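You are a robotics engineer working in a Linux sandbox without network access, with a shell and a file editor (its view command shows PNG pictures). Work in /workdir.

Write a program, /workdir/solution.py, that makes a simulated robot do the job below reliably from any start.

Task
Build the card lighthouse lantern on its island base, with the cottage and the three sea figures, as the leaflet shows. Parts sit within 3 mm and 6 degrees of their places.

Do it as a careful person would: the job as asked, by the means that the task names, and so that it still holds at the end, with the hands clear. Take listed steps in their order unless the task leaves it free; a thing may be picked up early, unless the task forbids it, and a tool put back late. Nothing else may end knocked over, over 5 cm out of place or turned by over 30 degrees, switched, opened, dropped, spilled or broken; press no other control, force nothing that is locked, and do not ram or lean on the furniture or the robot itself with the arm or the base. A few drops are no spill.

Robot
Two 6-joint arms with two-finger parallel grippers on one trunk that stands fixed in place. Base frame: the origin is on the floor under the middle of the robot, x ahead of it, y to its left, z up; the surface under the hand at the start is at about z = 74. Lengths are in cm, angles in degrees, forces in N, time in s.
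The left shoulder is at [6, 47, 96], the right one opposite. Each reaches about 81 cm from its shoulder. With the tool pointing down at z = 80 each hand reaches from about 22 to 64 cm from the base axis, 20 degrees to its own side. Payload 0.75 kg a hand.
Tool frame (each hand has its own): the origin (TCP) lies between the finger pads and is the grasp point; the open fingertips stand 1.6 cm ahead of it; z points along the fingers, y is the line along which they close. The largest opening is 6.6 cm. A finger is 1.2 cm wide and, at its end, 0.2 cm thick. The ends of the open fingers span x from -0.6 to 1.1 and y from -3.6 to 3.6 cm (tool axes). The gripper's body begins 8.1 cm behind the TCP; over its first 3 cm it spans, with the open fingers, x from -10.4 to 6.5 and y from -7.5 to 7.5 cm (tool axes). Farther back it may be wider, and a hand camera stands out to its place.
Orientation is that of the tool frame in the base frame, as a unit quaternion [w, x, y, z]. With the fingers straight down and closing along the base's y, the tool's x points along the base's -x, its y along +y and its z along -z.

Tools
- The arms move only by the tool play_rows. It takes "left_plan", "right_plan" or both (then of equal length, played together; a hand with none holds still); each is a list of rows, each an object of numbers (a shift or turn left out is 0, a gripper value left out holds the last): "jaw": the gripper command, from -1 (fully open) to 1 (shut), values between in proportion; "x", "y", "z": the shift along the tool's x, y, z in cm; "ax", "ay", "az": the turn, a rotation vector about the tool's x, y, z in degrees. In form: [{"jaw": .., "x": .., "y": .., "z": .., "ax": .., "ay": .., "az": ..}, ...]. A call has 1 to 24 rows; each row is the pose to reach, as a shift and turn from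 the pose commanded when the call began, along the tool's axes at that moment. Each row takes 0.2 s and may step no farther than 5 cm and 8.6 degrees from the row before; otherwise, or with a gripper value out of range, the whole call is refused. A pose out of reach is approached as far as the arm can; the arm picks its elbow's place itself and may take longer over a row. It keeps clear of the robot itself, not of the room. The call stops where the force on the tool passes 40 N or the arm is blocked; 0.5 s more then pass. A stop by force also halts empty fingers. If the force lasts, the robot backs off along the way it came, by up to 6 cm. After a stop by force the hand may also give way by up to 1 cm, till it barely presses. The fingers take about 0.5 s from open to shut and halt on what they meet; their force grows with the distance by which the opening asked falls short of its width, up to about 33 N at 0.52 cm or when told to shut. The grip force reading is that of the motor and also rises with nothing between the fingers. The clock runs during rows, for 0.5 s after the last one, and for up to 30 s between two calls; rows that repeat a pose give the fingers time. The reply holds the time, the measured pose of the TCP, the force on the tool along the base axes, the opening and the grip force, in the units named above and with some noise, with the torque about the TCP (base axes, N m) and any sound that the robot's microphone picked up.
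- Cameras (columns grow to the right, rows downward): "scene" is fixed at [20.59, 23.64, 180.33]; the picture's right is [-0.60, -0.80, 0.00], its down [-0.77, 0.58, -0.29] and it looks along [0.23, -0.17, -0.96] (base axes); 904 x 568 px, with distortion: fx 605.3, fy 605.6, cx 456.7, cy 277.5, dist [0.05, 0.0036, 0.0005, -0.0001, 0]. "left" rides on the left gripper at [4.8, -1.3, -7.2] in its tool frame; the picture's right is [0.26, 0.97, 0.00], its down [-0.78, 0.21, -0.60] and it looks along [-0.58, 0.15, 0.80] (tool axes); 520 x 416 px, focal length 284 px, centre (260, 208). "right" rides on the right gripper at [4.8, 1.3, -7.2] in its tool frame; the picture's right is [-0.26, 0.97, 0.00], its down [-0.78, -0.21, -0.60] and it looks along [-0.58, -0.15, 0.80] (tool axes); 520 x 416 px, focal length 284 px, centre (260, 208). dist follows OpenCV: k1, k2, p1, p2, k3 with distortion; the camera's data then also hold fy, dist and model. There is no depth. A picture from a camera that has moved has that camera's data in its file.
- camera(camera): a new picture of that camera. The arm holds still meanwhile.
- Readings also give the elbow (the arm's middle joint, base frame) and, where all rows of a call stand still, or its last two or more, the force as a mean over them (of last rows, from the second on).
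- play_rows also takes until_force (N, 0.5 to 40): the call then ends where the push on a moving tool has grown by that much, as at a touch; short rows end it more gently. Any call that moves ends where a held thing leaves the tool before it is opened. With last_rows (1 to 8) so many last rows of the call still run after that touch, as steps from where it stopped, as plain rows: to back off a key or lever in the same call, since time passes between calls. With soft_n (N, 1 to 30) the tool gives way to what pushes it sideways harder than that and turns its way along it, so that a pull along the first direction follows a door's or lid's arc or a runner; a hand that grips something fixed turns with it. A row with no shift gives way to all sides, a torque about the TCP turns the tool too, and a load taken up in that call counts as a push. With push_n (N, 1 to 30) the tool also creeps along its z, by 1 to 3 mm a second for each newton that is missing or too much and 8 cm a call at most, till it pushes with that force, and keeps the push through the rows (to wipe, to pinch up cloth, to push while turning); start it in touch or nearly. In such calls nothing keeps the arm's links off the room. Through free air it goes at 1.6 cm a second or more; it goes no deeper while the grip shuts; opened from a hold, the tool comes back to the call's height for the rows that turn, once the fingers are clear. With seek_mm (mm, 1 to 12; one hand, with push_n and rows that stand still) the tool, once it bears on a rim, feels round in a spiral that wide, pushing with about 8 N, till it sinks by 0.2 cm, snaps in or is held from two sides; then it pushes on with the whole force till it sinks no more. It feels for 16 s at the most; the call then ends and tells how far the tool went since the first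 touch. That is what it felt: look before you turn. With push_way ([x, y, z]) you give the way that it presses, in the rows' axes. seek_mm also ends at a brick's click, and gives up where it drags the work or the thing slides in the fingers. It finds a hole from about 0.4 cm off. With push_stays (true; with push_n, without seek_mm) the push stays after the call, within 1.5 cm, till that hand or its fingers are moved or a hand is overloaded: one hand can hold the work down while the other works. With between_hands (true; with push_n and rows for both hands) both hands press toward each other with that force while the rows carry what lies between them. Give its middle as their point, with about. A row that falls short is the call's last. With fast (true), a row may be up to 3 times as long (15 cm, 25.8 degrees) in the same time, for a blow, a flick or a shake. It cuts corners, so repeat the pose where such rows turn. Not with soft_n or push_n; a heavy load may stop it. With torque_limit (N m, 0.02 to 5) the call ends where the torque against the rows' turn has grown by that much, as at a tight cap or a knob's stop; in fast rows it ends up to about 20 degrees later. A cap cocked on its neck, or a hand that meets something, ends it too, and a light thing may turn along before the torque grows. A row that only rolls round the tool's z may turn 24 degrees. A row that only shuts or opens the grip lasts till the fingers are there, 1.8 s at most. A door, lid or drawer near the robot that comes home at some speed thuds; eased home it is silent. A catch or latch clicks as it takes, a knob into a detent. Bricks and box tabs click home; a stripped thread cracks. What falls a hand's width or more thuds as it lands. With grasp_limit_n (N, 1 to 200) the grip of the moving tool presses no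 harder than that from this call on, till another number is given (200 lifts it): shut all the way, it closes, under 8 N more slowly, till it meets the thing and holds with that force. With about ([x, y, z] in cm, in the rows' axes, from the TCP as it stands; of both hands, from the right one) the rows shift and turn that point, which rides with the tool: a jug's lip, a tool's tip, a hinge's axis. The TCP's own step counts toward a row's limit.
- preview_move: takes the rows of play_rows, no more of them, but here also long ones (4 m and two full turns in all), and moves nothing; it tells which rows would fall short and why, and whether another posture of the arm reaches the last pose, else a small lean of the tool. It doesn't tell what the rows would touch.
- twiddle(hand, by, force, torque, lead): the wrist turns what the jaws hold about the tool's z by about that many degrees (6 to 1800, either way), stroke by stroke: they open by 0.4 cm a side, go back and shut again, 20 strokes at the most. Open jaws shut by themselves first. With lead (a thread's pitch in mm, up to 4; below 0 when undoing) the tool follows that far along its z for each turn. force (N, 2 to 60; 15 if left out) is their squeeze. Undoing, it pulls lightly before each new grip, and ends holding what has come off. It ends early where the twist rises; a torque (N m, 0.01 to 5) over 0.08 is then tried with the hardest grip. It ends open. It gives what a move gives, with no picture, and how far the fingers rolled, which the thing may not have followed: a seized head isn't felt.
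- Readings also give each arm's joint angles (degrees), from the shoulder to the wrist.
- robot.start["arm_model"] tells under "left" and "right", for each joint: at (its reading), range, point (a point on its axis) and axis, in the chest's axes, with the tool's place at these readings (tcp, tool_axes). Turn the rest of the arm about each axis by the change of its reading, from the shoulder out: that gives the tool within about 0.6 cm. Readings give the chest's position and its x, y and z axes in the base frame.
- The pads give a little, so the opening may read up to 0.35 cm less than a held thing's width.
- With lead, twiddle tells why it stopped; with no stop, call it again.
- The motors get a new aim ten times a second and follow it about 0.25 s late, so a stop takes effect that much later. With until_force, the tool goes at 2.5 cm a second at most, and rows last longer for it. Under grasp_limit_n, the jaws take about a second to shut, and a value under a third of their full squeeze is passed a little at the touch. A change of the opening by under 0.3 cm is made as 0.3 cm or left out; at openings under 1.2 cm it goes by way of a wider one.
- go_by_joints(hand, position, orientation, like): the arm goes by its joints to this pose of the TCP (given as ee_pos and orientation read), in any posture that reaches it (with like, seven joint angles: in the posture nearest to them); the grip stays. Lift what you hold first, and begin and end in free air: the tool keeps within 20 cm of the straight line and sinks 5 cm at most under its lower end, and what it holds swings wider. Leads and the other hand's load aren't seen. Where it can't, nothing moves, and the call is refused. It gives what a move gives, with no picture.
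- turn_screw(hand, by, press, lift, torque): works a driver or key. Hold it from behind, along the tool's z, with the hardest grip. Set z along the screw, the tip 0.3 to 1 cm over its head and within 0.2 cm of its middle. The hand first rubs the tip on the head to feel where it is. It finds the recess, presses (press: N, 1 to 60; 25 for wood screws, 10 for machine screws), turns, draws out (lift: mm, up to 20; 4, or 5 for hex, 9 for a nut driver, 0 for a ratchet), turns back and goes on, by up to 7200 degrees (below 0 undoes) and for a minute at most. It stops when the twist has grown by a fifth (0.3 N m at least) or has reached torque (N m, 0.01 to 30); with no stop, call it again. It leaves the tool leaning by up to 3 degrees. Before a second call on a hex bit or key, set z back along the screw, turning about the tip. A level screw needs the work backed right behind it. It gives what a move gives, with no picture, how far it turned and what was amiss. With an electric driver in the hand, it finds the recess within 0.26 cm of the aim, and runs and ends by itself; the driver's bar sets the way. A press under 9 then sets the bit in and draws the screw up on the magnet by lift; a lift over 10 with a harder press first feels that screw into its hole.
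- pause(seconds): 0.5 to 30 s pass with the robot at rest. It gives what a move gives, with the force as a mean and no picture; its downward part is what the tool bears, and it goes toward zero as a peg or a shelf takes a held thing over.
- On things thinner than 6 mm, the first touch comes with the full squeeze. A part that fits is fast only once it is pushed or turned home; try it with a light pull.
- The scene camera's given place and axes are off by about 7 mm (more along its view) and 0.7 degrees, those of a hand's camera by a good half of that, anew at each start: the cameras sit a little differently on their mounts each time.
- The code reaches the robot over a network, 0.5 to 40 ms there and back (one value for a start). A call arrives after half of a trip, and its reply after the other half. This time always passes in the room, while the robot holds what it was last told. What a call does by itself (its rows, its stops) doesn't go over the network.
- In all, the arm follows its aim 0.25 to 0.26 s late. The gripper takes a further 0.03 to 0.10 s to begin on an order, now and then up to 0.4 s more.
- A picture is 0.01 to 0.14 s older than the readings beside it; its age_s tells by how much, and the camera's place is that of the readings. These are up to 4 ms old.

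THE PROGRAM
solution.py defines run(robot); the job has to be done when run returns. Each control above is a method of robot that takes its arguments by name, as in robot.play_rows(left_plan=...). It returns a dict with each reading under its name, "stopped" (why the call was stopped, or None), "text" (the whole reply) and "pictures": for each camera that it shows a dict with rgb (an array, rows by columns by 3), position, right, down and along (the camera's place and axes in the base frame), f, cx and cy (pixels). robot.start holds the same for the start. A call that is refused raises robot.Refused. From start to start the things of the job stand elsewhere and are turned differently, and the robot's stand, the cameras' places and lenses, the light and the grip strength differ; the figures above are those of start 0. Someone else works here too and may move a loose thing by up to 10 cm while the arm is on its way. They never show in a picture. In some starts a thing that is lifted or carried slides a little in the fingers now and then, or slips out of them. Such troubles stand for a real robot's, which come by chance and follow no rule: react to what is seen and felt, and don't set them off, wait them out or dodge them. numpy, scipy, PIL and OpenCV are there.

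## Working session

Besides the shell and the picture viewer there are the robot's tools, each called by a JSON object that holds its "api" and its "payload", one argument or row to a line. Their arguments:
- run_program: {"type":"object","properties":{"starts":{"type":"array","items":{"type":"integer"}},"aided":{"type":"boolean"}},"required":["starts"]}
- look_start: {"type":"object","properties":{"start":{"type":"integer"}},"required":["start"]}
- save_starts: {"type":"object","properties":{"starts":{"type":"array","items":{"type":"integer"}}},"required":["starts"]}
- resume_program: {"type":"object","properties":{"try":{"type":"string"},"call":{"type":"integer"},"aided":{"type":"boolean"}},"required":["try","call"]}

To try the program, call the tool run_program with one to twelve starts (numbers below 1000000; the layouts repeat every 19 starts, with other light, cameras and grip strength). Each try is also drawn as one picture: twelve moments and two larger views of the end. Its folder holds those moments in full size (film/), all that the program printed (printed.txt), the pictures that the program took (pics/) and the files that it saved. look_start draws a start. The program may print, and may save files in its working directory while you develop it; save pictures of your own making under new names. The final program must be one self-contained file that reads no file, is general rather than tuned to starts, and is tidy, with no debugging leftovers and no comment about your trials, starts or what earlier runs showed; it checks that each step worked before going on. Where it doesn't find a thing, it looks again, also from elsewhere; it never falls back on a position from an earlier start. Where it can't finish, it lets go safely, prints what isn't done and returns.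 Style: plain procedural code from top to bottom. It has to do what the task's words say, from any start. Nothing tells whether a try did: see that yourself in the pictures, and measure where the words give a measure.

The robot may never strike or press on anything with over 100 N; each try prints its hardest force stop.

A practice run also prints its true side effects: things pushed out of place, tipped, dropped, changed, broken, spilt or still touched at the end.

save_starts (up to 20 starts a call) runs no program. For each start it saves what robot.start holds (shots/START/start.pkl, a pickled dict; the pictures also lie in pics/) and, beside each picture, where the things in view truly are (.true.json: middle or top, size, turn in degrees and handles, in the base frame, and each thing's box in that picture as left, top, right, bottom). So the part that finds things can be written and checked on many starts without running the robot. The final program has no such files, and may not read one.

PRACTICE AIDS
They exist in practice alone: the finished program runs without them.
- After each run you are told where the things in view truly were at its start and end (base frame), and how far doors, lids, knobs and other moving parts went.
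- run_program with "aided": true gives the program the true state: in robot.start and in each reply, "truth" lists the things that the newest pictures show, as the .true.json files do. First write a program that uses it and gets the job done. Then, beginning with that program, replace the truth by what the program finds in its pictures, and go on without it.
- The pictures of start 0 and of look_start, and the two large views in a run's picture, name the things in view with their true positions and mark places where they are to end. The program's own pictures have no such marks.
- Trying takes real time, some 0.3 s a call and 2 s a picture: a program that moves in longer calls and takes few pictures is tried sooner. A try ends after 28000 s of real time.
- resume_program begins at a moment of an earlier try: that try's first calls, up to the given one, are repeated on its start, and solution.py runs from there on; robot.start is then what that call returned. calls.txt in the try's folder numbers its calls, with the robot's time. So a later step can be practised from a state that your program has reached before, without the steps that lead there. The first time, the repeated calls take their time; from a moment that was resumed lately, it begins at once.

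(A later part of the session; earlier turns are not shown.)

```bash
cd /workdir; cat dev/p4_belief.py
```

```text
# ---------------------------------------------------------------- what is where

CARDS = ('gable', 'wall', 'whale', 'seahorse', 'boat')
ROUND = ('drum1', 'drum2', 'drum3', 'drum4', 'drum5', 'gallery', 'light', 'glazing', 'dome')
LATTICED = ('gallery', 'glazing')
STEPS = ('gable a', 'gable b', 'wall a', 'wall b', 'roof') + ROUND + CARDS[2:]
ARM_DOUBT = np.repeat([1.3, .15, .3, .07, .25], [6, 3, 3, 3, 3])
ROWS = {name: slice(36 + 6 * k, 42 + 6 * k) for k, name in enumerate(('island',) + STEPS)}
ROWS.update(left=slice(0, 18), right=slice(18, 36))


def kind_of(name):
    return name.split()[0]


def middle(name):
    return apply(things[name]['pose'], things[name]['shape']['centre'])


def believe(name, T, shift, turn):
    """Start afresh with a thing at this pose, uncertain by so much along its own axes."""
    things.setdefault(name, dict(shape=SHAPES[kind_of(name)], name=name))['pose'] = T
    world['spread'][ROWS[name]] = world['spread'][:, ROWS[name]] = 0
    doubt(name, shift, turn)


def forget(name):
    """Strike out a thing that is not where it was believed to be; the search for it begins there."""
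    note('FORGET', name, middle(name), truth(name))  #DBG
    world['leads'].append(middle(name) * (1, 1, 0) + MAT * Z)
    del things[name]


def doubt(name, shift, turn):
    world['spread'][ROWS[name], ROWS[name]] += spread_of(shift, turn)


def doubt_grip(hand, scale=1):
    """A held part may have slid and turned between the pads, but hardly across them."""
    across = (.025, .6) if kind_of(hand['load']) in CARDS else (.04, 1.5)
    spread = spread_of((.12 * scale, across[0], .12 * scale), (across[1], 2.5 * scale, across[1]))
    H = np.kron(np.eye(2), hand['grip'][:3, :3].T) @ about(CONTACT, hand['grip'][:3, 3])
    world['spread'][ROWS[hand['load']], ROWS[hand['load']]] += H @ spread @ H.T


def ground(points):
    """The height of the table, the mat, the island, the leaning leaflet or the robot's beam at these points."""
    if 'island' not in things:
        return np.full(np.shape(points)[:-1], MAT)
    x, y, _ = np.moveaxis(apply(inv(things['island']['pose']), points), -1, 0)
    height = np.where((MAT_EDGES[0] < x) & (x < MAT_EDGES[1]) & (MAT_EDGES[2] < y) & (y < MAT_EDGES[3]), MAT, TABLE)
    height = height + DECK * ((abs(x) < ISLAND[0]) & (abs(y) < ISLAND[1]))
    slope = np.clip((x - LEAFLET['x']) / LEAFLET['dx'], 0, 1) * (LEAFLET['z1'] - LEAFLET['z0'])
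    height = height + slope * ((LEAFLET['y0'] < y) & (y < LEAFLET['y1']))
    return np.where(np.asarray(points)[..., 0] < BEAM['front'], BEAM['top'], height)


def gripper(T, opening):
    return [body(SHAPES[part + side], T @ pose(sign * opening / 2 * Y))
            for part in ('finger_', 'knuckle_') for side, sign in (('a', 1), ('b', -1))]


def holder_of(kind):
    return 'long_holder' if kind == 'wall' else 'holder'


def holders():
    """The card holders as (kind, pose, the card that stands in it)."""
    return [(holder_of(kind_of(name)), thing['pose'], name) for name, thing in things.items() if thing.get('racked')
            ] + world['empty holders']


def furniture():
    bodies = [body(SHAPES['table'], pose())] + [body(SHAPES[kind], T, name) for kind, T, name in holders()]
    if 'island' in things:
        T = things['island']['pose']
        bodies += [body(SHAPES['mat'], T, 'island'), body(SHAPES['leaflet'], T)]
    return bodies


def scenery(hand, tool=None):
    """All that this hand's camera may show."""
    far = other(hand)
    return (list(things.values()) + furniture() + gripper(hand['tool'] if tool is None else tool, hand['opening'])
            + gripper(far['tool'], far['opening']) + [body(SHAPES['palm'], far['tool'])])


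def find_mount(hand, view):
    """Correct the camera's place on the hand by the outline of the fingers."""
    grey = dict(view, image=np.repeat(view['image'].max(-1, keepdims=True), 3, -1), pose=hand['mount'])
    fingers = gripper(pose(), hand['opening'])
    found = fit(grey, fingers[:2], fingers[2:], hand['mount'][:3, 3], hand['mount_spread'])
    if found['share'] > .6:
        hand['mount'] = inv(found['motion']) @ hand['mount']
        hand['mount_spread'] = found['spread'] + spread_of(.01, .02)
    note('mount', hand['side'], found['share'], found['step'])  #DBG


def snap(hand):
    """Take a picture. The arm's errors change with its posture, so they are less sure than at the last one."""
    view = view_of(world['robot'].camera(camera=hand['side'])['pictures'][hand['side']])
    if hand['opening'] > 6.4 and hand['mount_spread'][0, 0] > .02 ** 2:
        find_mount(hand, view)
    for arm in hands.values():
        kept = np.r_[np.ones(12), np.full(6, np.exp(-norm(arm['q'] - arm['seen_at']) / 60))]
        rows = ROWS[arm['side']]
        arm['error'] *= kept
        arm['seen_at'] = arm['q']
        world['spread'][rows] *= kept[:, None]
        world['spread'][:, rows] *= kept
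        world['spread'][rows, rows] += np.diag((1 - kept ** 2) * ARM_DOUBT ** 2 + np.repeat([0, .012, .04], [12, 3, 3]) ** 2)
    refresh()
    view.update(pose=hand['tool'] @ hand['mount'], hand=hand)
    expose(view, scenery(hand))
    keep(view)  #DBG
    return view


def influence(name, hand, pivot):
    """How each unknown moves a thing, about the pivot, against the camera of a hand."""
    H = np.zeros((6, len(world['spread'])))
    T = things[name]['pose']
    H[:, ROWS[name]] = about(T[:3, 3], pivot) @ np.kron(np.eye(2), T[:3, :3])
    for arm in hands.values():
        share = (arm['load'] == name) - (arm is hand)
        H[:, ROWS[arm['side']]] = share * about(arm['tool'][:3, 3], pivot) @ misreading(arm, arm['q'])
    return H


def correct(change):
    for hand in hands.values():
        hand['error'] += change[ROWS[hand['side']]]
        if hand['load']:
            hand['grip'] = hand['grip'] @ pose(*np.split(change[ROWS[hand['load']]], 2))
    for name, thing in things.items():
        thing['pose'] = thing['pose'] @ pose(*np.split(change[ROWS[name]], 2))
    refresh()


def learn(H, information, pull, bias):
    """A step of the Kalman filter over all things and both arms, with the measurement in information form."""
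    gain = world['spread'] @ H.T @ inv(np.eye(6) + information @ (bias + H @ world['spread'] @ H.T))
    world['spread'] -= gain @ information @ H @ world['spread']
    world['spread'] = (world['spread'] + world['spread'].T) / 2
    correct(gain @ pull)


def pin(name, T, shift, turn):
    """Learn that a thing rests at this pose, give or take so much along its own axes."""
    offset, information = inv(things[name]['pose']) @ T, inv(spread_of(shift, turn))
    learn(np.eye(len(world['spread']))[ROWS[name]], information,
          information @ np.r_[offset[:3, 3], turn_of(offset)], np.zeros((6, 6)))


def sight(view, name):
    """Fit a thing to the picture, and learn from it about the thing and the arms.

    Returns whether it is there, or None if the picture can't show it.
    """
    hand, pivot = view['hand'], middle(name)
    view['pose'] = hand['tool'] @ hand['mount']
    bodies = scenery(hand)
    movers, others = [b for b in bodies if b['name'] == name], [b for b in bodies if b['name'] != name]
    visible = len(outline(view, movers, others, 4, PROFILE[::5])[0])
    if visible < 14:
        return None
    H = influence(name, hand, pivot)
    expected = H @ world['spread'] @ H.T
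    spread = 2.5 * expected + spread_of(.04, .2)
    ray = pivot - view['pose'][:3, 3]
    blur = np.sqrt(np.trace(spread[:3, :3]) + np.trace(spread[3:, 3:]) * np.radians(things[name]['shape']['radius'] / 2) ** 2)
    found = fit(view, movers, others, pivot, spread, blur * view['f'] / norm(ray) > 4)
    note('  sight', hand['side'], name, found['share'], found['count'], found['step'], 'sd', np.sqrt(np.diag(expected)))  #DBG
    surprise = found['step'] @ np.linalg.solve(4 * expected + spread_of(.12, 1.5), found['step'])
    if found['share'] < (.45 if name in LATTICED else .6) or found['count'] < 12 or surprise > 14:
        if surprise > 14: note('  SURPRISE', name, surprise)  #DBG
        return False if visible >= 30 else None
    information = inv(found['spread'])
    bias = spread_of(.012, .08 if name == 'island' else .3)
    bias[:3, :3] += np.outer(ray, ray) * (.001 if name == 'island' else .004) ** 2
    learn(H, information - inv(spread), information @ found['step'], bias)
    view['pose'] = hand['tool'] @ hand['mount']
    return True


def confirm(views, name):
    """Whether the pictures show a thing at or near the pose believed, or None if they can't tell."""
    for slack in (0, .3):
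        doubt(name, slack, 20 * slack)
        verdicts = [sight(view, name) for view in views]
        if any(verdicts):
            return True
    return False if False in verdicts else None


def look(hand):
    """A picture, with the camera's pose corrected by the island where that shows."""
    view = snap(hand)
    if 'island' in things:
        sight(view, 'island')
    return view


# ---------------------------------------------------------------- searching

MARKS = dict(sea=('island',), navy=('gallery', 'glazing', 'roof'), red=('drum1', 'drum3', 'drum5', 'dome'),
             gable=('gable',), whale=('whale',), amber=('seahorse',), wall=('wall', 'boat'), white=('drum2', 'drum4'),
             yellow=('light',))
PLAIN = ('table', 'mat', 'tan', 'finger', 'sand')


def patches(view, paint):
    """Places on the bench, the boldest first, where a paint shows that no known thing accounts for."""
    grid = np.stack(np.meshgrid(np.arange(20, 86, .25), np.arange(-58, 62, .25), [MAT + 1.8]), -1)[:, :, 0]
    pixels, depth = project(view, grid)
    near = in_frame(view, pixels, 2) & (depth > 3) & (norm(grid - view['pose'][:3, 3], axis=-1) < 52)
    seen = tint(sample(cv2.GaussianBlur(view['image'], (0, 0), .8), pixels)[near] / view['gain'])
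    miss = norm(seen[:, None] - tint(COLOURS[[PAINT_NAMES.index(p) for p in (paint,) + PLAIN]] * .8), axis=-1)
    near[near] = (miss.argmin(1) == 0) & (miss[:, 0] < .12 + .25 * norm(tint(np.float32(PAINT[paint]))[:2]))
    around = np.array([[0, 0], [3, 0], [-3, 0], [0, 3], [0, -3]])
    shown = cast(view, pixels[near][:, None] + around, scenery(view['hand']))[2]
    near[near] = np.isin(shown, [PAINT_NAMES.index(p) for p in ('table', 'mat', 'wood')]).all(1)
    density = cv2.GaussianBlur(near.astype(np.float32), (0, 0), 16 if paint == 'sea' else 4.5)
    places = []
    while density.max() > .1 and len(places) < 6:
        places.append(grid.reshape(-1, 3)[density.argmax()])
        density[norm(grid - places[-1], axis=-1) < (12 if paint == 'sea' else 4)] = 0
    return places


def attitudes(kind, tumbled):
    """The ways in which a kind of thing may rest: its turn, and how unsure that is."""
    if kind == 'island':
        return [(pose(turn=yaw * Z), (.7, .7, 12)) for yaw in (0, 30, -30)]
    if kind in CARDS:
        return [(pose(turn=turn_of(things['island']['pose'])), (1, 1.5, 5))]
    if kind == 'roof':
        return [(pose(turn=yaw * Z), (4, 4, 12)) for yaw in range(0, 180, 30)]
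    if not tumbled:
        return [(pose(), (9, 9, .5))]
    return [(pose(turn=yaw * Z) @ pose(turn=tilt * Y), (12, 12, 16))
            for tilt, count in ((28, 4), (90, 8), (180, 1)) for yaw in np.arange(count) * 360 / count]


def identify(view, kinds, place, tumbled):
    """The kind of thing, and the pose, that account best for a patch of paint. A close call scores nothing."""
    bodies, results = scenery(view['hand']), []
    for kind in kinds:
        shape = SHAPES[kind]
        for T, turn in attitudes(kind, tumbled):
            floor = MAT if kind == 'island' else ground(place)
            height = shape['centre'][2] * T[2, 2] - apply(T, shape['points'])[:, 2].min()
            ray = place - view['pose'][:3, 3]
            pivot = place + ray * (floor + height - place[2]) / ray[2]
            T = pose(pivot - apply(T, shape['centre'])) @ T
            reach = 3 if kind == 'island' else 1.1
            for spread in (spread_of((reach, reach, .3), turn), spread_of((.3, .3, .25), np.divide(turn, 2))):
                movers = [body(shape, T)] + [body(SHAPES[holder_of(kind)], T)] * (kind in CARDS)
                found = fit(view, movers, bodies, apply(T, shape['centre']), spread)
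                T = found['motion'] @ T
                if found['share'] < .25:
                    break
            corners = apply(T, shape['points'])
            afloat = 0 if kind == 'island' else abs((corners[:, 2] - ground(corners)).min())
            score = found['share'] * found['count'] / (found['count'] + 10) / (1 + (afloat / 2.2) ** 4)
            results.append((score, kind, T))
    score, kind, T = max(results, key=lambda result: result[0])
    rival = max((result[0] for result in results if result[1] != kind), default=0)
    note('  identify', place, tumbled, kind, score, rival)  #DBG
    return score * (score > rival + .12), kind, T


def missing():
    return [name for name in ('island',) + STEPS if name not in things]


def overlaps(kind, T, name):
    """Whether a thing of this kind at pose T would stand in a known one."""
    theirs = apply(things[name]['pose'], things[name]['shape']['points'][::7])
    return norm(theirs[:, :2] - apply(T, SHAPES[kind]['centre'])[:2], axis=1).min() < (2.5 if kind in CARDS else 1)


def discover(view, tumbled=False):
    """Search a picture for the things that are still missing."""
    for paint, kinds in MARKS.items():
        if not any(kind_of(name) in kinds for name in missing()) or (paint != 'sea' and 'island' in missing()):
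            continue
        for place in patches(view, paint):
            explained = cast(view, project(view, place[None])[0], list(things.values()))[3][0] >= 0
            if explained or (kinds[0] in CARDS and ground(place) != MAT and place[1] > 0):
                continue
            score, kind, T = identify(view, kinds, place, tumbled and kinds[0] in ROUND)
            if score < .55 or any(overlaps(kind, T, name) for name in things if name != 'island'):
                continue
            names = [name for name in ('island',) + STEPS if kind_of(name) == kind]
            name = min(names, key=lambda n: things[n]['score'] if n in things else 0)
            if name in things and things[name]['score'] > score - .05:
                continue
            if name == 'island':
                believe(name, pose((*T[:2, 3], MAT), heading(T[:, 0]) * Z), (.7, .7, .01), (.03, .03, 2))
            else:
                believe(name, T, *(((.3, .3, .05), (.5, 1, 2)) if kind in CARDS else (.35, 4)))
            things[name].update(score=score, racked=kind in CARDS)
            sight(view, name)
            if name == 'island':
                expose(view, scenery(view['hand']))
                break


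def loose():
    """The parts that lie about."""
    held = [hand['load'] for hand in hands.values()]
    return [name for name in STEPS if name in things and name not in held and not things[name].get('seated')]


def vanished(view, name):
    """Whether a picture shows the bare bench where a thing should be."""
    bodies, points = scenery(view['hand']), apply(things[name]['pose'], things[name]['shape']['points'][::3])
    pixels = project(view, .8 * points[:, None] + .2 * middle(name))[0]
    there, gone = (tint(cast(view, pixels, shown)[1]) for shown in (bodies, [b for b in bodies if b['name'] != name]))
    seen = tint(sample(view['image'], pixels))
    telling = in_frame(view, pixels, 3) & (norm(there - gone, axis=-1) > .15)
    votes = (norm(seen - gone, axis=-1) < norm(seen - there, axis=-1))[telling]
    note('  vanished', name, len(votes), votes.mean() if len(votes) else None)  #DBG
    return len(votes) > 20 and votes.mean() > .7


def review(view):
    """Check that the loose parts in a picture are still there, and look for any that aren't."""
    for name in loose():
        if norm(middle(name) - view['pose'][:3, 3]) < 36 and confirm([view], name) is False and vanished(view, name):
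            forget(name)
    discover(view)
```

```bash
cd /workdir; cat dev/p5_plan.py dev/p6_grasp.py
```

```text
# ---------------------------------------------------------------- planning

def hull(points, margin):
    """A convex piece as the planes of its faces, moved out by a margin, and points along its edges."""
    shell = ConvexHull(points)
    ends = np.array(points)[shell.simplices]
    rims = np.linspace(ends, np.roll(ends, 1, 1), 4, endpoint=False).reshape(-1, 3)
    return np.unique(shell.equations.round(4), axis=0) - [0, 0, 0, margin], np.unique(rims.round(3), axis=0), margin


def box_corners(x0, x1, y0, y1, z0, z1):
    return [(x, y, z) for x in (x0, x1) for y in (y0, y1) for z in (z0, z1)]


PALM_PIECES = [hull(box_corners(*box), .5) for box in PALM]
FINGER_PIECES = [(sign, hull(np.unique(SHAPES[part + side]['tris'].reshape(-1, 3), axis=0), margin))
                 for part, margin in (('finger_', .05), ('knuckle_', .3)) for side, sign in (('a', 1), ('b', -1))]
SPARSE = {kind: shape['points'][np.unique(np.round(shape['points'] / .35), axis=0, return_index=True)[1]]
          for kind, shape in SHAPES.items()}
BULK = {kind: hull(SPARSE[kind][::3] if kind in ROUND else SPARSE[kind], 0) for kind in ROUND + CARDS + ('roof',)}


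def pieces_of(opening, load=None):
    """The gripper, and a load as (kind, grip), as convex pieces in the tool's frame."""
    placed = [(pose(), piece) for piece in PALM_PIECES]
    placed += [(pose(sign * opening / 2 * Y), piece) for sign, piece in FINGER_PIECES]
    if load:
        placed.append((load[1], BULK[load[0]]))
    planes = [piece[0] @ inv(T) for T, piece in placed]
    return dict(planes=np.vstack(planes).astype(np.float32), starts=np.cumsum([0] + [len(p) for p in planes[:-1]]),
                points=np.vstack([apply(T, piece[1]) for T, piece in placed]),
                margins=np.concatenate([np.full(len(piece[1]), piece[2]) for _, piece in placed]))


def pieces_now(hand):
    return pieces_of(hand['opening'], hand['load'] and (kind_of(hand['load']), hand['grip']))


def clutter(poses):
    """Points on things at these poses and on the card holders."""
    points = [apply(T, SPARSE[kind_of(name)]) for name, T in poses.items() if name != 'island']
    points += [apply(T, SPARSE[kind]) for kind, T, _ in holders()]
    return np.vstack([np.zeros((0, 3))] + points)


def standing(*left_out):
    held = [hand['load'] for hand in hands.values()]
    return {name: thing['pose'] for name, thing in things.items() if name not in left_out and name not in held}


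def arm_points(hand, q, pieces):
    """Points on a gripper, its load and the forearm."""
    T = true_tool(hand, q)
    elbow = apply(pose(hand['shoulder'], q[0] * Z) @ pose(turn=q[1] * Y), LINKS[2])
    forearm = np.linspace(elbow, T[:3, 3] - WRIST * T[:3, 2], 12)[:, None] + 3.5 * np.r_[np.eye(3), -np.eye(3)]
    return np.vstack([apply(T, pieces['points']), forearm.reshape(-1, 3)])


def clearance(T, pieces, points, grounded=True):
    """The free distance round the gripper at this pose, up to 3 cm."""
    own = apply(T, pieces['points'])
    room = min(3, (own[:, 2] - ground(own) - pieces['margins']).min()) if grounded else 3
    near = points[((points > own.min(0) - 3) & (points < own.max(0) + 3)).all(1)]
    if room > 0 and len(near):
        outside = (pieces['planes'] @ inv(T)).astype(np.float32) @ np.c_[near, np.ones(len(near))].T.astype(np.float32)
        room = min(room, np.maximum.reduceat(outside, pieces['starts']).min())
    return room


def leaning(azimuth, lean):
    """The tool pointing down and leaning towards an azimuth, with its camera behind."""
    return pose(turn=azimuth * Z) @ pose(turn=(180 - lean) * Y)


def raised(T, height):
    return pose(height * Z) @ T


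def detours(start, goal):
    """Ways between two postures: straight, over and round what lies between, and then by chance."""
    up, back = np.array([0, -1, .25, 0, .75, 0]), np.array([0, -1, 1.2, 0, -.2, 0])
    yield [goal]
    for rise, retreat in ((4, 0), (0, 8), (9, 0), (6, 10), (16, 0), (0, 22), (14, 14), (25, 10)):
        yield [q + rise * up + retreat * back for q in (start, goal)] + [goal]
    rng = np.random.default_rng(0)
    for _ in range(80):
        yield [q + rng.uniform(0, 20) * up + rng.uniform(0, 25) * back + rng.normal(0, 6, 6) for q in (start, goal)] + [goal]


def route(hand, goal):
    """Postures that lead to the goal clear of all things, of the other hand and of the bench, or None."""
    start, pieces, far = hand['q'], pieces_now(hand), other(hand)
    points, partner = clutter(standing()), arm_points(far, far['q'], pieces_now(far))

    def room(T):
        height = apply(T, pieces['points'])[:, 2].min() - MAT
        return np.array([clearance(T, pieces, points), clearance(T, pieces, partner, False) - .5, height - 4])

    def free(q, margin):
        T = true_tool(hand, q)
        near_ends = [np.minimum(spare, margin) - .25 + margin / 9 * norm(T[:3, 3] - end[:3, 3]) for end, spare in ends]
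        return (room(T) >= np.minimum(np.minimum(*near_ends), margin)).all()

    if min(clearance(raised(true_tool(hand, goal), -depth), pieces, partner, False) for depth in (0, 5)) < 2:
        return None
    ends = [(T, room(T)) for T in (true_tool(hand, start), true_tool(hand, goal))]
    for margin in (2.3, 1.3):
        for path in detours(start, goal):
            path = [np.clip(q, LOWEST, HIGHEST) for q in path[:-1]] + [goal]
            if all(free(q, margin) for a, b in zip([start] + path, path) for q in between(hand, a, b, 1.5, 5)):
                return path
    return None


def travel(hand, goal):
    """Move a hand through free air, if need be after the other one has made way."""
    for _ in range(2):
        path = route(hand, goal)
        note('travel', hand['side'], goal, path and len(path))  #DBG
        if path:
            return drive(hand, path)
        drive(other(hand), route(other(hand), other(hand)['rest']) or [])
    give_up(f"the {hand['side']} hand finds no free way")


def widen(hand):
    """Open an empty hand fully, out of its camera's way, where there is room for that."""
    if hand['jaw'] > -1 and clearance(hand['tool'], pieces_of(WIDEST), clutter(standing())) > .5:
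        set_jaws(hand, WIDEST)


def park(hand):
    if norm(hand['q'] - hand['rest']) > 8:
        travel(hand, hand['rest'])


def vantages(hand, target, distances, leans, avoid=np.zeros((0, 3))):
    """Free poses from which the hand's camera has the target between its fingers, with their costs."""
    pieces, points = pieces_of(WIDEST), clutter(standing())
    ray = hand['mount'][:3, :3] @ unit(np.array([0, -.12, 1]))
    options = []
    for azimuth in range(-120, 121, 15):
        for lean in leans:
            for rank, distance in enumerate(distances):
                T = leaning(azimuth, lean)
                T[:3, 3] = target - apply(T, hand['mount'][:3, 3] + distance * ray)
                cost = strain(posture(hand, T)) + .3 * rank
                if cost < 2.5 and clearance(T, pieces, points) > 1.5 and clearance(T, pieces, avoid, False) > 2.5:
                    options.append((cost, T))
    return sorted(options, key=lambda option: option[0])


def inspect(hand, target, distance, lean, nth, thorough):
    """Search a place on the bench with a hand's camera, if the hand can get a view of it."""
    options = vantages(hand, np.array(target), (distance, distance + 5), (lean, lean + 15))
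    if options:
        travel(hand, posture_for(hand, options[min(nth, len(options) - 1)][1]))
        widen(hand)
        view = look(hand)
        review(view)
        if thorough:
            discover(view, tumbled=True)


def survey():
    """Look where parts were last, then over the whole bench from ever new places, until all are found."""
    rounds = [(32, 5, 0, ((52, 8), (36, 12), (38, 36), (62, 34))),
              (24, 0, 0, ((52, 18), (34, 6), (34, 28), (46, 42), (62, 6), (66, 28))),
              (26, 20, 3, ((48, 10), (32, 18), (40, 44), (62, 16), (64, 42)))]
    while world['leads']:
        lead = world['leads'].pop()
        for distance, lean, nth in ((30, 5, 0), (26, 15, 4)):
            if missing():
                inspect(hands['left' if lead[1] > -3 else 'right'], lead, distance, lean, nth, nth > 0)
    for number, (distance, lean, nth, spots) in enumerate(rounds):
        for hand in hands.values():
            for x, y in spots:
                if missing():
                    park(other(hand))
                    inspect(hand, (x, y * np.sign(hand['shoulder'][1]), MAT), distance, lean, nth, number > 0)
    world['leads'].clear()


# ---------------------------------------------------------------- seats and grips

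def seat(spot, z, entry, support='island', yaw=0, lead=.45, clear=0, drops=(0,)):
    """A part's place on the island, with the heights over it at which it enters, is clear and may be let go.

    The part is lined up by its lead above the entry.
    """
    return dict(pose=pose((*spot, z), yaw * Z), entry=entry, lead=lead, clear=max(entry + lead + 1.5, clear + 2),
                drops=drops, support=support, final=True)


COTTAGE = np.mean(GABLE_SLOTS, axis=0)
NOTCH = 1.97
LANTERN = DECK + 5 * DRUM['h'] + GALLERY['deck']
SEATS = {
    'gable a': seat(GABLE_SLOTS[0], DECK - 1, 1, yaw=90),
    'gable b': seat(GABLE_SLOTS[1], DECK - 1, 1, yaw=90),
    'wall a': seat(COTTAGE + (1.92, 0), DECK, 4.9, drops=(0, .7, 1.4)),
    'wall b': seat(COTTAGE - (1.92, 0), DECK, 4.9, drops=(0, .7, 1.4)),
    'roof': seat(COTTAGE, DECK + 3.65, 1, clear=2.6),
    **{name: seat(SPIGOT, DECK + k * DRUM['h'], .6, (('island',) + ROUND)[k]) for k, name in enumerate(ROUND[:6])},
    'light': seat(SPIGOT, LANTERN, .6, 'gallery', clear=1.1),
    'glazing': seat(SPIGOT, LANTERN, .6, 'gallery', lead=2.9),
    'dome': seat(SPIGOT, LANTERN + GLAZING['top'] - DOME['z0'], .55, 'glazing'),
    **{name: seat(spot, DECK - 1, 1) for name, spot in FIGURE_SLOTS.items()}}

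# The point of the tool that meets a part, and for each kind its width and the places where it may be met.
CONTACT = np.array([.36, 0, 1.15])
GRIPS = dict(
    gable=(.2, [(0, 0, 5.3)]), wall=(.2, [(0, y, 3.35) for y in (0, -1.3, 1.3)]), roof=(1.55, [(0, 0, 4.25)]),
    **{name: (2 * radius - .22, [(0, 0, 2.)]) for name, radius in zip(ROUND, DRUMS)},
    gallery=(5.66, [(0, 0, 1.2)]), light=(2.4, [(0, 0, 1.6)]), glazing=(3.99, [(0, 0, 3.85)]),
    dome=(4.6, [(0, 0, 1.35)]), whale=(.2, [(0, 0, 3.5)]), seahorse=(.2, [(0, 0, 4.9)]), boat=(.2, [(0, 0, 4.5)]))


def seated(name):
    return things.get(name, {}).get('seated', False)


def seat_of(name):
    """Where a part belongs, going by the part that bears it where that is in place."""
    entry = SEATS[name]
    if seated(entry['support']):
        T = things[entry['support']]['pose'] @ inv(SEATS[entry['support']]['pose']) @ entry['pose']
        return dict(entry, pose=T)
    return dict(entry, pose=things['island']['pose'] @ entry['pose'])


def spins(kind):
    """The turns about its upright axis that leave a part as it was."""
    count = 24 if kind in ROUND else 1 if kind in FIGURE_SLOTS else 2
    return [pose(turn=360 * k / count * Z) for k in range(count)]


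def grips(kind):
    """Poses of the tool on a part, and what speaks against each."""
    azimuths = (0,) if kind in ROUND else (0, 90) if kind == 'roof' else (90, -90) if kind in FIGURE_SLOTS else (90,)
    leans = np.r_[-175:-60:10, -60:61:5, 65:180:10] if kind in ROUND else np.r_[-60:61:5]
    return [(pose(place) @ leaning(azimuth, lean) @ pose(-CONTACT), .1 * bool(k) + .4 * (min(abs(lean), 90) / 45) ** 2)
            for k, place in enumerate(GRIPS[kind][1]) for azimuth in azimuths for lean in leans]


def loose_opening(kind):
    return min(GRIPS[kind][0] + 1.2, WIDEST)


def way_out(T):
    """The upward direction in which open fingers leave a part."""
    return unit(Z - T[2, 1] * T[:3, 1])


def awkwardness(hand, T, pieces, points, clear, worst=np.inf):
    """What speaks against the tool coming down to this pose from so far above it."""
    if T[2, 2] > -.35 or abs(T[2, 1]) > .6:
        return np.inf
    cost = strain(posture(hand, T) - hand['error'][:6]) + 4 * T[2, 1] ** 2
    if cost < worst:
        above = pose(clear * way_out(T)) @ T
        cost += strain(posture(hand, above) - hand['error'][:6]) / 2
        cost += sum(2 * np.exp(-norm(gap(T, failed) / np.repeat([6, 25], 3)) ** 2) for failed in hand['failures'])
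    if cost < worst:
        room = min(clearance(T, pieces, points), clearance(above, pieces, points))
        return cost + 2 * max(.9 - room, 0) ** 2 if room > .1 else np.inf
    return np.inf


def best_spin(hand, kind, T, grip, pieces, points, clear):
    """The least awkward of the tool poses that hold a part at pose T in this grip."""
    best = (np.inf, T @ grip)
    for spin in spins(kind):
        cost = awkwardness(hand, T @ spin @ grip, pieces, points, clear, best[0])
        best = min(best, (cost, T @ spin @ grip), key=lambda entry: entry[0])
    return best


def ratings(kind, T, scene, clear, heights=(0,)):
    """For each hand and grip, how awkward it is to take or leave a part at this pose."""
    pieces, points = pieces_of(loose_opening(kind)), clutter(scene)
    if kind == 'roof':
        points = np.vstack([points, apply(T, SPARSE[kind][SPARSE[kind][:, 2] < 3])])
    return np.array([[min(best_spin(hand, kind, raised(T, h), grip, pieces, points, clear - h)[0] + .2 * h for h in heights)
                      + cost / 2 for grip, cost in grips(kind)] for hand in hands.values()])


def free_spots(scene):
    """Three spots on the mat, well apart and away from all things."""
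    points, spots = clutter(scene), []
    grid = apply(things['island']['pose'], [(x, y, 0) for x in range(-16, 8, 2) for y in range(-14, 29, 2) if x < -12 or y > 18])
    merit = np.minimum(norm(grid[:, None, :2] - points[::5, :2], axis=-1).min(1, initial=99), 9) - .04 * norm(grid[:, :2] - (38, 4), axis=1)
    for _ in range(3):
        spots.append(grid[merit.argmax()])
        merit[norm(grid - spots[-1], axis=1) < 9] = -9
    return spots


def resting_places(name, scene):
    """Free places where a part may be set down, to be taken anew."""
    kind, kit = kind_of(name), things['island']['pose']
    if kind in CARDS:
        free = [figure for figure in FIGURE_SLOTS if kind in FIGURE_SLOTS and figure != kind
                and all(norm(T[:2, 3] - seat_of(figure)['pose'][:2, 3]) > 2 for T in scene.values() if T is not kit)]
        return [dict(seat_of(figure), final=False) for figure in free]
    if kind == 'roof':
        turns = [pose(turn=yaw * Z) for yaw in range(0, 180, 45)]
    else:
        turns = [pose()] + [pose(turn=yaw * Z) @ pose(turn=90 * Y) for yaw in range(0, 360, 45)] * bool(things[name]['pose'][2, 2] < .5)
    places = []
    for spot in free_spots(scene):
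        for T in turns:
            shift = spot - apply(T, SHAPES[kind]['centre']) * (1, 1, 0) - apply(T, SPARSE[kind])[:, 2].min() * Z
            places.append(dict(seat((0, 0), 0, 0, clear=1), pose=pose(shift) @ T, final=False))
    return places


def plan(name, scene, early=None):
    """The next move of a part on its way to the seat: cost, hand, grip and the place to leave it.

    Where no good grip serves both ends, the part goes by way of one or two resting places.  With an
    early scene, it has to go to a resting place now, and on to its seat in the later scene.
    """
    kind, goal = kind_of(name), seat_of(name)
    last = ratings(kind, goal['pose'], scene, goal['clear'], goal['drops'])
    first = ratings(kind, things[name]['pose'], early or scene, 4)
    options = [] if early else [((first + last).min(), first + last, goal)]
    if early or options[0][0] > 4:
        places = resting_places(name, {**scene, **(early or {})} if kind in CARDS else early or scene)
        stages = [ratings(kind, place['pose'], scene, place['clear']) for place in places]
        onward = [(stage + last).min() for stage in stages]
        for stage, direct, place in zip(stages, onward, places):
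            rest = min(direct, min((stage + second).min() + cost + 2 for second, cost in zip(stages, onward)))
            options.append(((first + stage).min() + rest + 1.5, first + stage, place))
    cost, table, place = min(options, key=lambda option: option[0], default=(np.inf, first, goal))
    side, number = np.unravel_index(table.argmin(), table.shape)
    return cost, list(hands.values())[side], grips(kind)[number][0], place


def scene_before(name):
    """The bench as it will be when a part's turn comes."""
    before = STEPS[:STEPS.index(name)]
    return {**standing(name), **{done: seat_of(done)['pose'] for done in before}}
```

```bash
cd /workdir; cat dev/p2_vision.py; cat dev/p0_head.py
```

```text
# ---------------------------------------------------------------- fitting shapes to pictures

OPPONENT = np.array([[1, -1, 0], [.5, .5, -1], [.2, .2, .2]], np.float32).T
PROFILE = np.arange(-3.75, 4, .5)
WINDOW = np.exp(-.5 * (PROFILE / 2.4) ** 2) / np.exp(-.5 * (PROFILE / 2.4) ** 2).sum()
SHADOWS = inv(.35 ** 2 + .25 ** 2 * np.eye(4))
SCATTER = np.random.default_rng(0).standard_normal((1200, 6))


def body(shape, T, name=None):
    return dict(shape=shape, pose=T, name=name)


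def view_of(picture):
    """A picture as an ideal pinhole view, with the camera's pose as it is read."""
    image = picture['rgb']
    centre = np.array([picture['cx'], picture['cy']]) - .5
    f = picture['f']
    if 'dist' in picture:
        given = np.array([[f, 0, centre[0]], [0, picture['fy'], centre[1]], [0, 0, 1]])
        ideal = np.array([[f, 0, centre[0]], [0, f, centre[1]], [0, 0, 1]])
        image = cv2.undistort(image, given, np.array(picture['dist'], float), None, ideal)
    T = pose(picture['position'])
    T[:3, :3] = Rotation.from_matrix(np.array([picture[k] for k in ('right', 'down', 'along')]).T).as_matrix()
    return dict(image=image.astype(np.float32), f=f, centre=centre, pose=T, gain=np.ones(3, np.float32))


def project(view, points):
    """Pixels and depths of points."""
    P = apply(inv(view['pose']), points)
    return P[..., :2] / np.maximum(P[..., 2:], .05) * view['f'] + view['centre'], P[..., 2]


def rays_at(view, pixels):
    slopes = (pixels - view['centre']) / view['f']
    return np.concatenate([slopes, np.ones_like(slopes[..., :1])], -1) @ view['pose'][:3, :3].T


def in_frame(view, pixels, margin):
    return ((pixels > margin) & (pixels < np.array(view['image'].shape[1::-1]) - 1 - margin)).all(-1)


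def sample(image, pixels):
    grid = pixels.reshape(-1, pixels.shape[-2], 2).astype(np.float32)
    found = cv2.remap(image, grid, None, cv2.INTER_LINEAR, borderMode=cv2.BORDER_REPLICATE)
    return found.reshape(pixels.shape[:-1] + image.shape[2:])


def cast(view, pixels, bodies):
    """What the bodies would show at these pixels: depth, colour, paint and the body's number."""
    rays = rays_at(view, pixels).reshape(-1, 3)
    near, shade = np.full(len(rays), 1e-3), np.ones(len(rays), np.float32)
    paint, owner = np.zeros(len(rays), int), np.full(len(rays), -1)
    for k, b in enumerate(bodies):
        shape, R = b['shape'], b['pose'][:3, :3]
        eye, local = (view['pose'][:3, 3] - b['pose'][:3, 3]) @ R, rays @ R
        to = shape['centre'] - eye
        close = np.flatnonzero(unit(local) @ to >= np.sqrt(to @ to - shape['radius'] ** 2)
                               if norm(to) > shape['radius'] else near)
        if not len(close):
            continue
        V = shape['tris'] - eye
        dual = np.cross(V[:, [1, 2, 0]], V[:, [2, 0, 1]])
        dual = (dual / ((dual[:, 0] * V[:, 0]).sum(1) + 1e-12)[:, None, None]).astype(np.float32)
        u, v, w = (local[close].astype(np.float32) @ dual[:, i].T for i in range(3))
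        hits = (u + v + w) * (np.minimum(np.minimum(u, v), w) >= 0)
        holes = shape['paint'] == PAINT_NAMES.index('hole')
        if holes.any():
            skin = np.ptp(shape['tris'][:, :, 2], axis=1) + abs(shape['tris'][:, 0, 2] - DECK) < .02
            hits[np.ix_(hits[:, holes].any(1), skin)] = 0
        face = hits.argmax(1)
        hit = hits[np.arange(len(face)), face]
        nearer = hit > near[close]
        close, face = close[nearer], face[nearer]
        upward = shape['normals'] @ R[2] * -np.sign((shape['normals'] * V[:, 0]).sum(1))
        near[close], paint[close], owner[close] = hit[nearer], shape['paint'][face], k
        shade[close] = np.maximum(.64 + .36 * upward[face], .45)
    colour = np.minimum(COLOURS[paint] * shade[:, None] * view['gain'], 250)
    size = pixels.shape[:-1]
    return (1 / near).reshape(size), colour.reshape(size + (3,)), paint.reshape(size), owner.reshape(size)


def expose(view, bodies):
    """Take the picture's brightness and colour cast from the large known surfaces in it."""
    height, width = view['image'].shape[:2]
    pixels = np.stack(np.meshgrid(np.arange(6, width, 12.), np.arange(6, height, 12.)), -1)
    view['gain'] = np.ones(3, np.float32)
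    _, colour, paint, _ = cast(view, pixels, bodies)
    seen = sample(cv2.blur(view['image'], (5, 5)), pixels)
    ratio = np.log((seen + 4) / (colour + 4))
    known = np.isin(paint, [PAINT_NAMES.index(p) for p in ('table', 'mat', 'sea', 'sand', 'tan', 'red', 'white')])
    known &= (np.ptp(ratio, axis=-1) < .35) & (ratio.mean(-1) > -.8) & (seen.max(-1) < 252)
    if known.sum() > 12:
        view['gain'] = np.exp(np.median(ratio[known], axis=0)).astype(np.float32)


def outline(view, movers, others, cell, span):
    """Points on the movers' visible edges, with the colours expected across each of them."""
    eye, points, tangents = view['pose'][:3, 3], [], []
    for b in movers:
        shape = b['shape']
        E = shape['edges'] - apply(inv(b['pose']), eye)
        plane = np.cross(E[:, 0], E[:, 1])
        shown = (shape['sharp'] | ((plane * E[:, 2]).sum(1) * (plane * E[:, 3]).sum(1) > 0))[shape['edge_of']]
        points.append(apply(b['pose'], shape['points'][shown]))
        tangents.append(unit(E[:, 1] - E[:, 0])[shape['edge_of'][shown]] @ b['pose'][:3, :3].T)
    points, tangents = np.vstack(points), np.vstack(tangents)
    pixels, depth = project(view, points)
    along = project(view, points + .01 * tangents)[0] - pixels
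    normals = unit(along)[:, ::-1] * [1, -1]
    keep = np.flatnonzero(in_frame(view, pixels, 4) & (depth > 1.5) & (norm(along, axis=1) * depth > .002 * view['f']))
    keep = keep[np.argsort(depth[keep])]
    slant = np.round(np.arctan2(normals[keep, 1], normals[keep, 0]) * 4 / np.pi) % 4
    lane = np.round((pixels[keep] * normals[keep] * np.sign(normals[keep] @ [1, .41])[:, None]).sum(1) / 1.5) % 3
    cells = np.c_[pixels[keep] // cell, slant, lane] @ [1, 1e3, 1e6, 1e7]
    keep = keep[np.unique(cells, return_index=True)[1]]
    bodies = movers + others
    reach, colour, _, _ = cast(view, pixels[keep, None] + normals[keep, None] * [[-.25], [.25]], bodies)
    keep = keep[(reach.max(1) > depth[keep] - .06) & (norm(colour[:, 0] - colour[:, 1], axis=1) > 12)]
    keep = keep[np.linspace(0, len(keep) - 1, min(len(keep), 450)).astype(int)]
    reach, colour, _, owner = cast(view, pixels[keep, None] + normals[keep, None] * span[:, None], bodies)
    free = ~((owner >= len(movers)) & (reach < depth[keep, None] - .5)).any(1)
    keep = keep[free]
    return points[keep], pixels[keep], normals[keep], colour[free]


def flow(view, points, pivot):
    """How the points' pixels move with a small shift and turn about the pivot (points x 2 x 6)."""
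    P = apply(inv(view['pose']), points)
    D = view['pose'][:3, :3].T
    lens = (D[None, :2] - P[:, :2, None] / P[:, 2:, None] * D[None, 2:]) * view['f'] / P[:, 2:, None]
    return np.concatenate([lens, np.radians(np.cross((points - pivot)[:, None], lens))], 2)


def tint(colours):
    """Colour coordinates that shading changes little."""
    return np.log(colours + 12) @ (OPPONENT * np.float32([1, 1, .5]))


def search(view, movers, others, pivot, mean, spread):
    """Try many motions of the movers, drawn from a Gaussian, for the colours on both sides of their edges."""
    points, pixels, normals, colour = outline(view, movers, others, 6, np.array([-2., 2.]))
    wanted = tint(colour)
    useful = np.flatnonzero(norm(wanted[:, 0] - wanted[:, 1], axis=1) > .1)
    if len(useful) < 8:
        return mean
    useful = useful[np.linspace(0, len(useful) - 1, min(len(useful), 160)).astype(int)]
    points, normals, wanted = points[useful], normals[useful], wanted[useful]
    J = np.einsum('ni,nij->nj', normals, flow(view, points, pivot))
    seen = tint(cv2.GaussianBlur(view['image'], (0, 0), 1))
    start, prior, best = mean, inv(spread), mean
    for _ in range(5):
        width = np.clip(.5 * np.sqrt(np.median(((J @ spread) * J).sum(1))), 2, 6)
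        tries = np.vstack([best, mean + SCATTER @ np.linalg.cholesky(spread).T])
        turns = Rotation.from_rotvec(np.radians(tries[:, 3:])).as_matrix()
        at = project(view, (points - pivot) @ turns.transpose(0, 2, 1) + pivot + tries[:, None, :3])[0]
        left, right = sample(seen, at - width * normals), sample(seen, at + width * normals)
        miss = [((side - wanted[:, i]) ** 2).sum(-1) for i, side in enumerate((left, right))]
        jump = wanted[:, 1] - wanted[:, 0]
        contrast = np.clip(((right - left) * jump).sum(-1) / (jump ** 2).sum(-1), 0, 1)
        score = (contrast * (np.exp(-miss[0] / .05) + np.exp(-miss[1] / .05))).mean(1) / 2
        score -= .002 * (((tries - start) @ prior) * (tries - start)).sum(1)
        elite = tries[np.argsort(-score)[:25]]
        best, mean, spread = elite[0], elite[:12].mean(0), .8 * np.cov(elite.T) + .08 * spread
    return best


def match(view, pixels, normals, colour, reach):
    """How well the picture agrees with the expected colours, for shifts across each edge.

    Light and shadow are unknown, so each stretch of one colour may be brighter or darker than expected.
    """
    shifts = np.arange(-reach, reach + .1, .5)
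    across = np.arange(PROFILE[0] - reach, PROFILE[-1] + reach + .1, .5)
    line = pixels[:, None] + normals[:, None] * across[:, None]
    sideways = normals[:, None, ::-1] * [1, -1]
    seen = sum(sample(view['image'], line + k * sideways) for k in (-1.2, 0, 1.2)) / 3
    seen = sliding_window_view(seen, len(PROFILE), axis=1).swapaxes(2, 3)
    stretch = np.cumsum(norm(np.diff(colour, axis=1, prepend=colour[:, :1]), axis=2) > 10, 1)
    stretch = np.clip(stretch - stretch[:, 7:8] + 1, 0, 3)[:, None] == np.arange(4)[:, None]
    parts = gaussian_filter1d(colour[:, None] * stretch[..., None], 1.7, axis=2, mode='nearest')
    plain = parts.sum(1, keepdims=True)
    A, miss = [(c @ OPPONENT * np.sqrt(WINDOW)[:, None]).reshape(*c.shape[:2], -1)
               / (.05 * (WINDOW @ plain).mean(-1, keepdims=True) + 1) for c in (parts, seen - plain)]
    light = np.linalg.solve(A @ A.swapaxes(1, 2) + SHADOWS, A @ miss.swapaxes(1, 2)).swapaxes(1, 2)
    wanted = np.einsum('nsk,nkpc->nspc', np.maximum(1 + light, .1), parts)
    (seen_mean, seen), (wanted_mean, wanted), (_, plain) = [
        (WINDOW @ c, (c - (WINDOW @ c)[:, :, None]) @ OPPONENT / ((WINDOW @ c).mean(-1) + 15)[..., None, None])
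        for c in (seen, wanted, plain)]
    seen_size, wanted_size, plain_size = (np.sqrt((c ** 2).sum(-1) @ WINDOW) for c in (seen, wanted, plain))
    likeness = np.maximum((seen * wanted).sum(-1) @ WINDOW / (seen_size * wanted_size + 1e-6), 0)
    strength = np.minimum(np.minimum(seen_size / (.45 * plain_size + .015), 2.4 * wanted_size / (seen_size + 1e-6)), 1)
    same = np.exp(-((tint(seen_mean) - tint(wanted_mean)) ** 2).sum(-1) / .06 - ((light @ SHADOWS) * light).sum(-1) / 10)
    return shifts, likeness ** 3 * seen_size, likeness ** 4 * strength * same, np.minimum(plain_size[:, 0] / .12, 1)


def edge_offsets(view, movers, others, reach, cell):
    """For points on the movers' edges: how far off the edge lies in the picture, and how sure that is."""
    points, pixels, normals, colour = outline(view, movers, others, cell, PROFILE)
    if len(points) < 4:
        return points[:0], normals[:0], np.zeros(0), np.zeros(0), np.zeros(0)
    shifts, height, grade, worth = match(view, pixels, normals, colour, reach)
    peak = (height[:, 1:-1] >= height[:, :-2]) & (height[:, 1:-1] > height[:, 2:])
    rated = peak * grade[:, 1:-1]
    k, rows = (rated * np.exp(-.5 * (shifts[1:-1] / reach) ** 2)).argmax(1), np.arange(len(points))
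    a, b, c = height[rows, k], height[rows, k + 1], height[rows, k + 2]
    offsets = shifts[k + 1] + .25 * np.clip((c - a) / (2 * b - a - c + 1e-9), -1, 1)
    return points, normals, offsets, rated[rows, k], worth


def fit(view, movers, others, pivot, spread, coarse=True):
    """The rigid motion of the movers that fits them to the picture, given its expected covariance.

    Returns the motion as a pose and as shift and turn about the pivot, its covariance, the share of
    the expected edges that was found, and their number.
    """
    def shifted(step):
        M = pose(pivot + step[:3], step[3:]) @ pose(-pivot)
        return M, [dict(b, pose=M @ b['pose']) for b in movers]

    step, prior = np.zeros(6), inv(spread)
    if coarse:
        step = search(view, movers, others, pivot, step, spread)
    information, share, count = prior, 0., 0
    cell = np.clip(movers[0]['shape']['radius'] * view['f'] / max(norm(pivot - view['pose'][:3, 3]), 1) / 12, 2.5, 6)
    for reach, slack in ((7, 3), (4, 1.5), (2.5, .8), (2, .7))[0 if coarse else 1:]:
        points, normals, offsets, grade, worth = edge_offsets(view, shifted(step)[1], others, reach, cell)
        if len(points) < 4:
            break
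        J = np.einsum('ni,nij->nj', normals, flow(view, points, pivot + step[:3]))
        change = np.zeros(6)
        for scale in np.geomspace(reach, slack, 6):
            weight = grade * worth / (1 + ((offsets - J @ change) / scale) ** 2) ** 2
            information = J.T @ (J * weight[:, None]) + prior
            change = np.linalg.solve(information, J.T @ (weight * offsets) - prior @ step)
        step = np.r_[step[:3] + change[:3], turn_of(pose(turn=change[3:]) @ pose(turn=step[3:]))]
        found = (grade > .3) & (abs(offsets - J @ change) < 1.2)
        share, count = worth @ found / (worth.sum() + 1e-9), int(found.sum())
    return dict(motion=shifted(step)[0], step=step, spread=inv(information), share=share, count=count)


def spread_of(shift, turn):
    return np.diag(np.r_[np.broadcast_to(shift, 3), np.broadcast_to(turn, 3)] ** 2.)


"""Build the card lighthouse lantern: cottage, tower and sea figures, in the leaflet's order.

Lengths are in cm, angles in degrees, and a pose is a 4 x 4 matrix.  Every part is found by fitting a
model of its shape to the pictures, and is steered to its seat by the camera of the hand that holds it.
"""
import cv2
import numpy as np
from numpy.lib.stride_tricks import sliding_window_view
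from scipy.ndimage import gaussian_filter1d
from scipy.spatial import ConvexHull
from scipy.spatial.transform import Rotation

inv, norm = np.linalg.inv, np.linalg.norm
Y, Z = np.eye(3)[1:]


# ---------------------------------------------------------------- poses

def pose(shift=(0, 0, 0), turn=(0, 0, 0)):
    """The pose of a shift and a rotation vector."""
    T = np.eye(4)
    T[:3, :3] = cv2.Rodrigues(np.radians(np.array(turn, float)))[0]
    T[:3, 3] = shift
    return T


def apply(T, points):
    return np.asarray(points, float) @ T[:3, :3].T + T[:3, 3]


def turn_of(R):
    return np.degrees(Rotation.from_matrix(R[:3, :3]).as_rotvec())


def gap(A, B):
    """Shift and turn, along the base axes, that take pose B to pose A."""
    return np.r_[A[:3, 3] - B[:3, 3], turn_of(A[:3, :3] @ B[:3, :3].T)]


def nudged(T, step):
    """Pose T after a shift and a turn about its own origin, both along the base axes."""
    return pose(T[:3, 3] + step[:3], step[3:]) @ pose(-T[:3, 3]) @ T


def about(origin, pivot):
    """Turns a small motion about an origin into the same motion about a pivot."""
    H = np.eye(6)
    H[:3, 3:] = np.radians(np.cross(np.eye(3), pivot - origin)).T
    return H


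def unit(v):
    return v / (norm(v, axis=-1, keepdims=True) + 1e-12)


def angle(a, b):
    return np.degrees(np.arctan2(norm(np.cross(a, b)), np.dot(a, b)))


def heading(v):
    return np.degrees(np.arctan2(v[1], v[0]))
```

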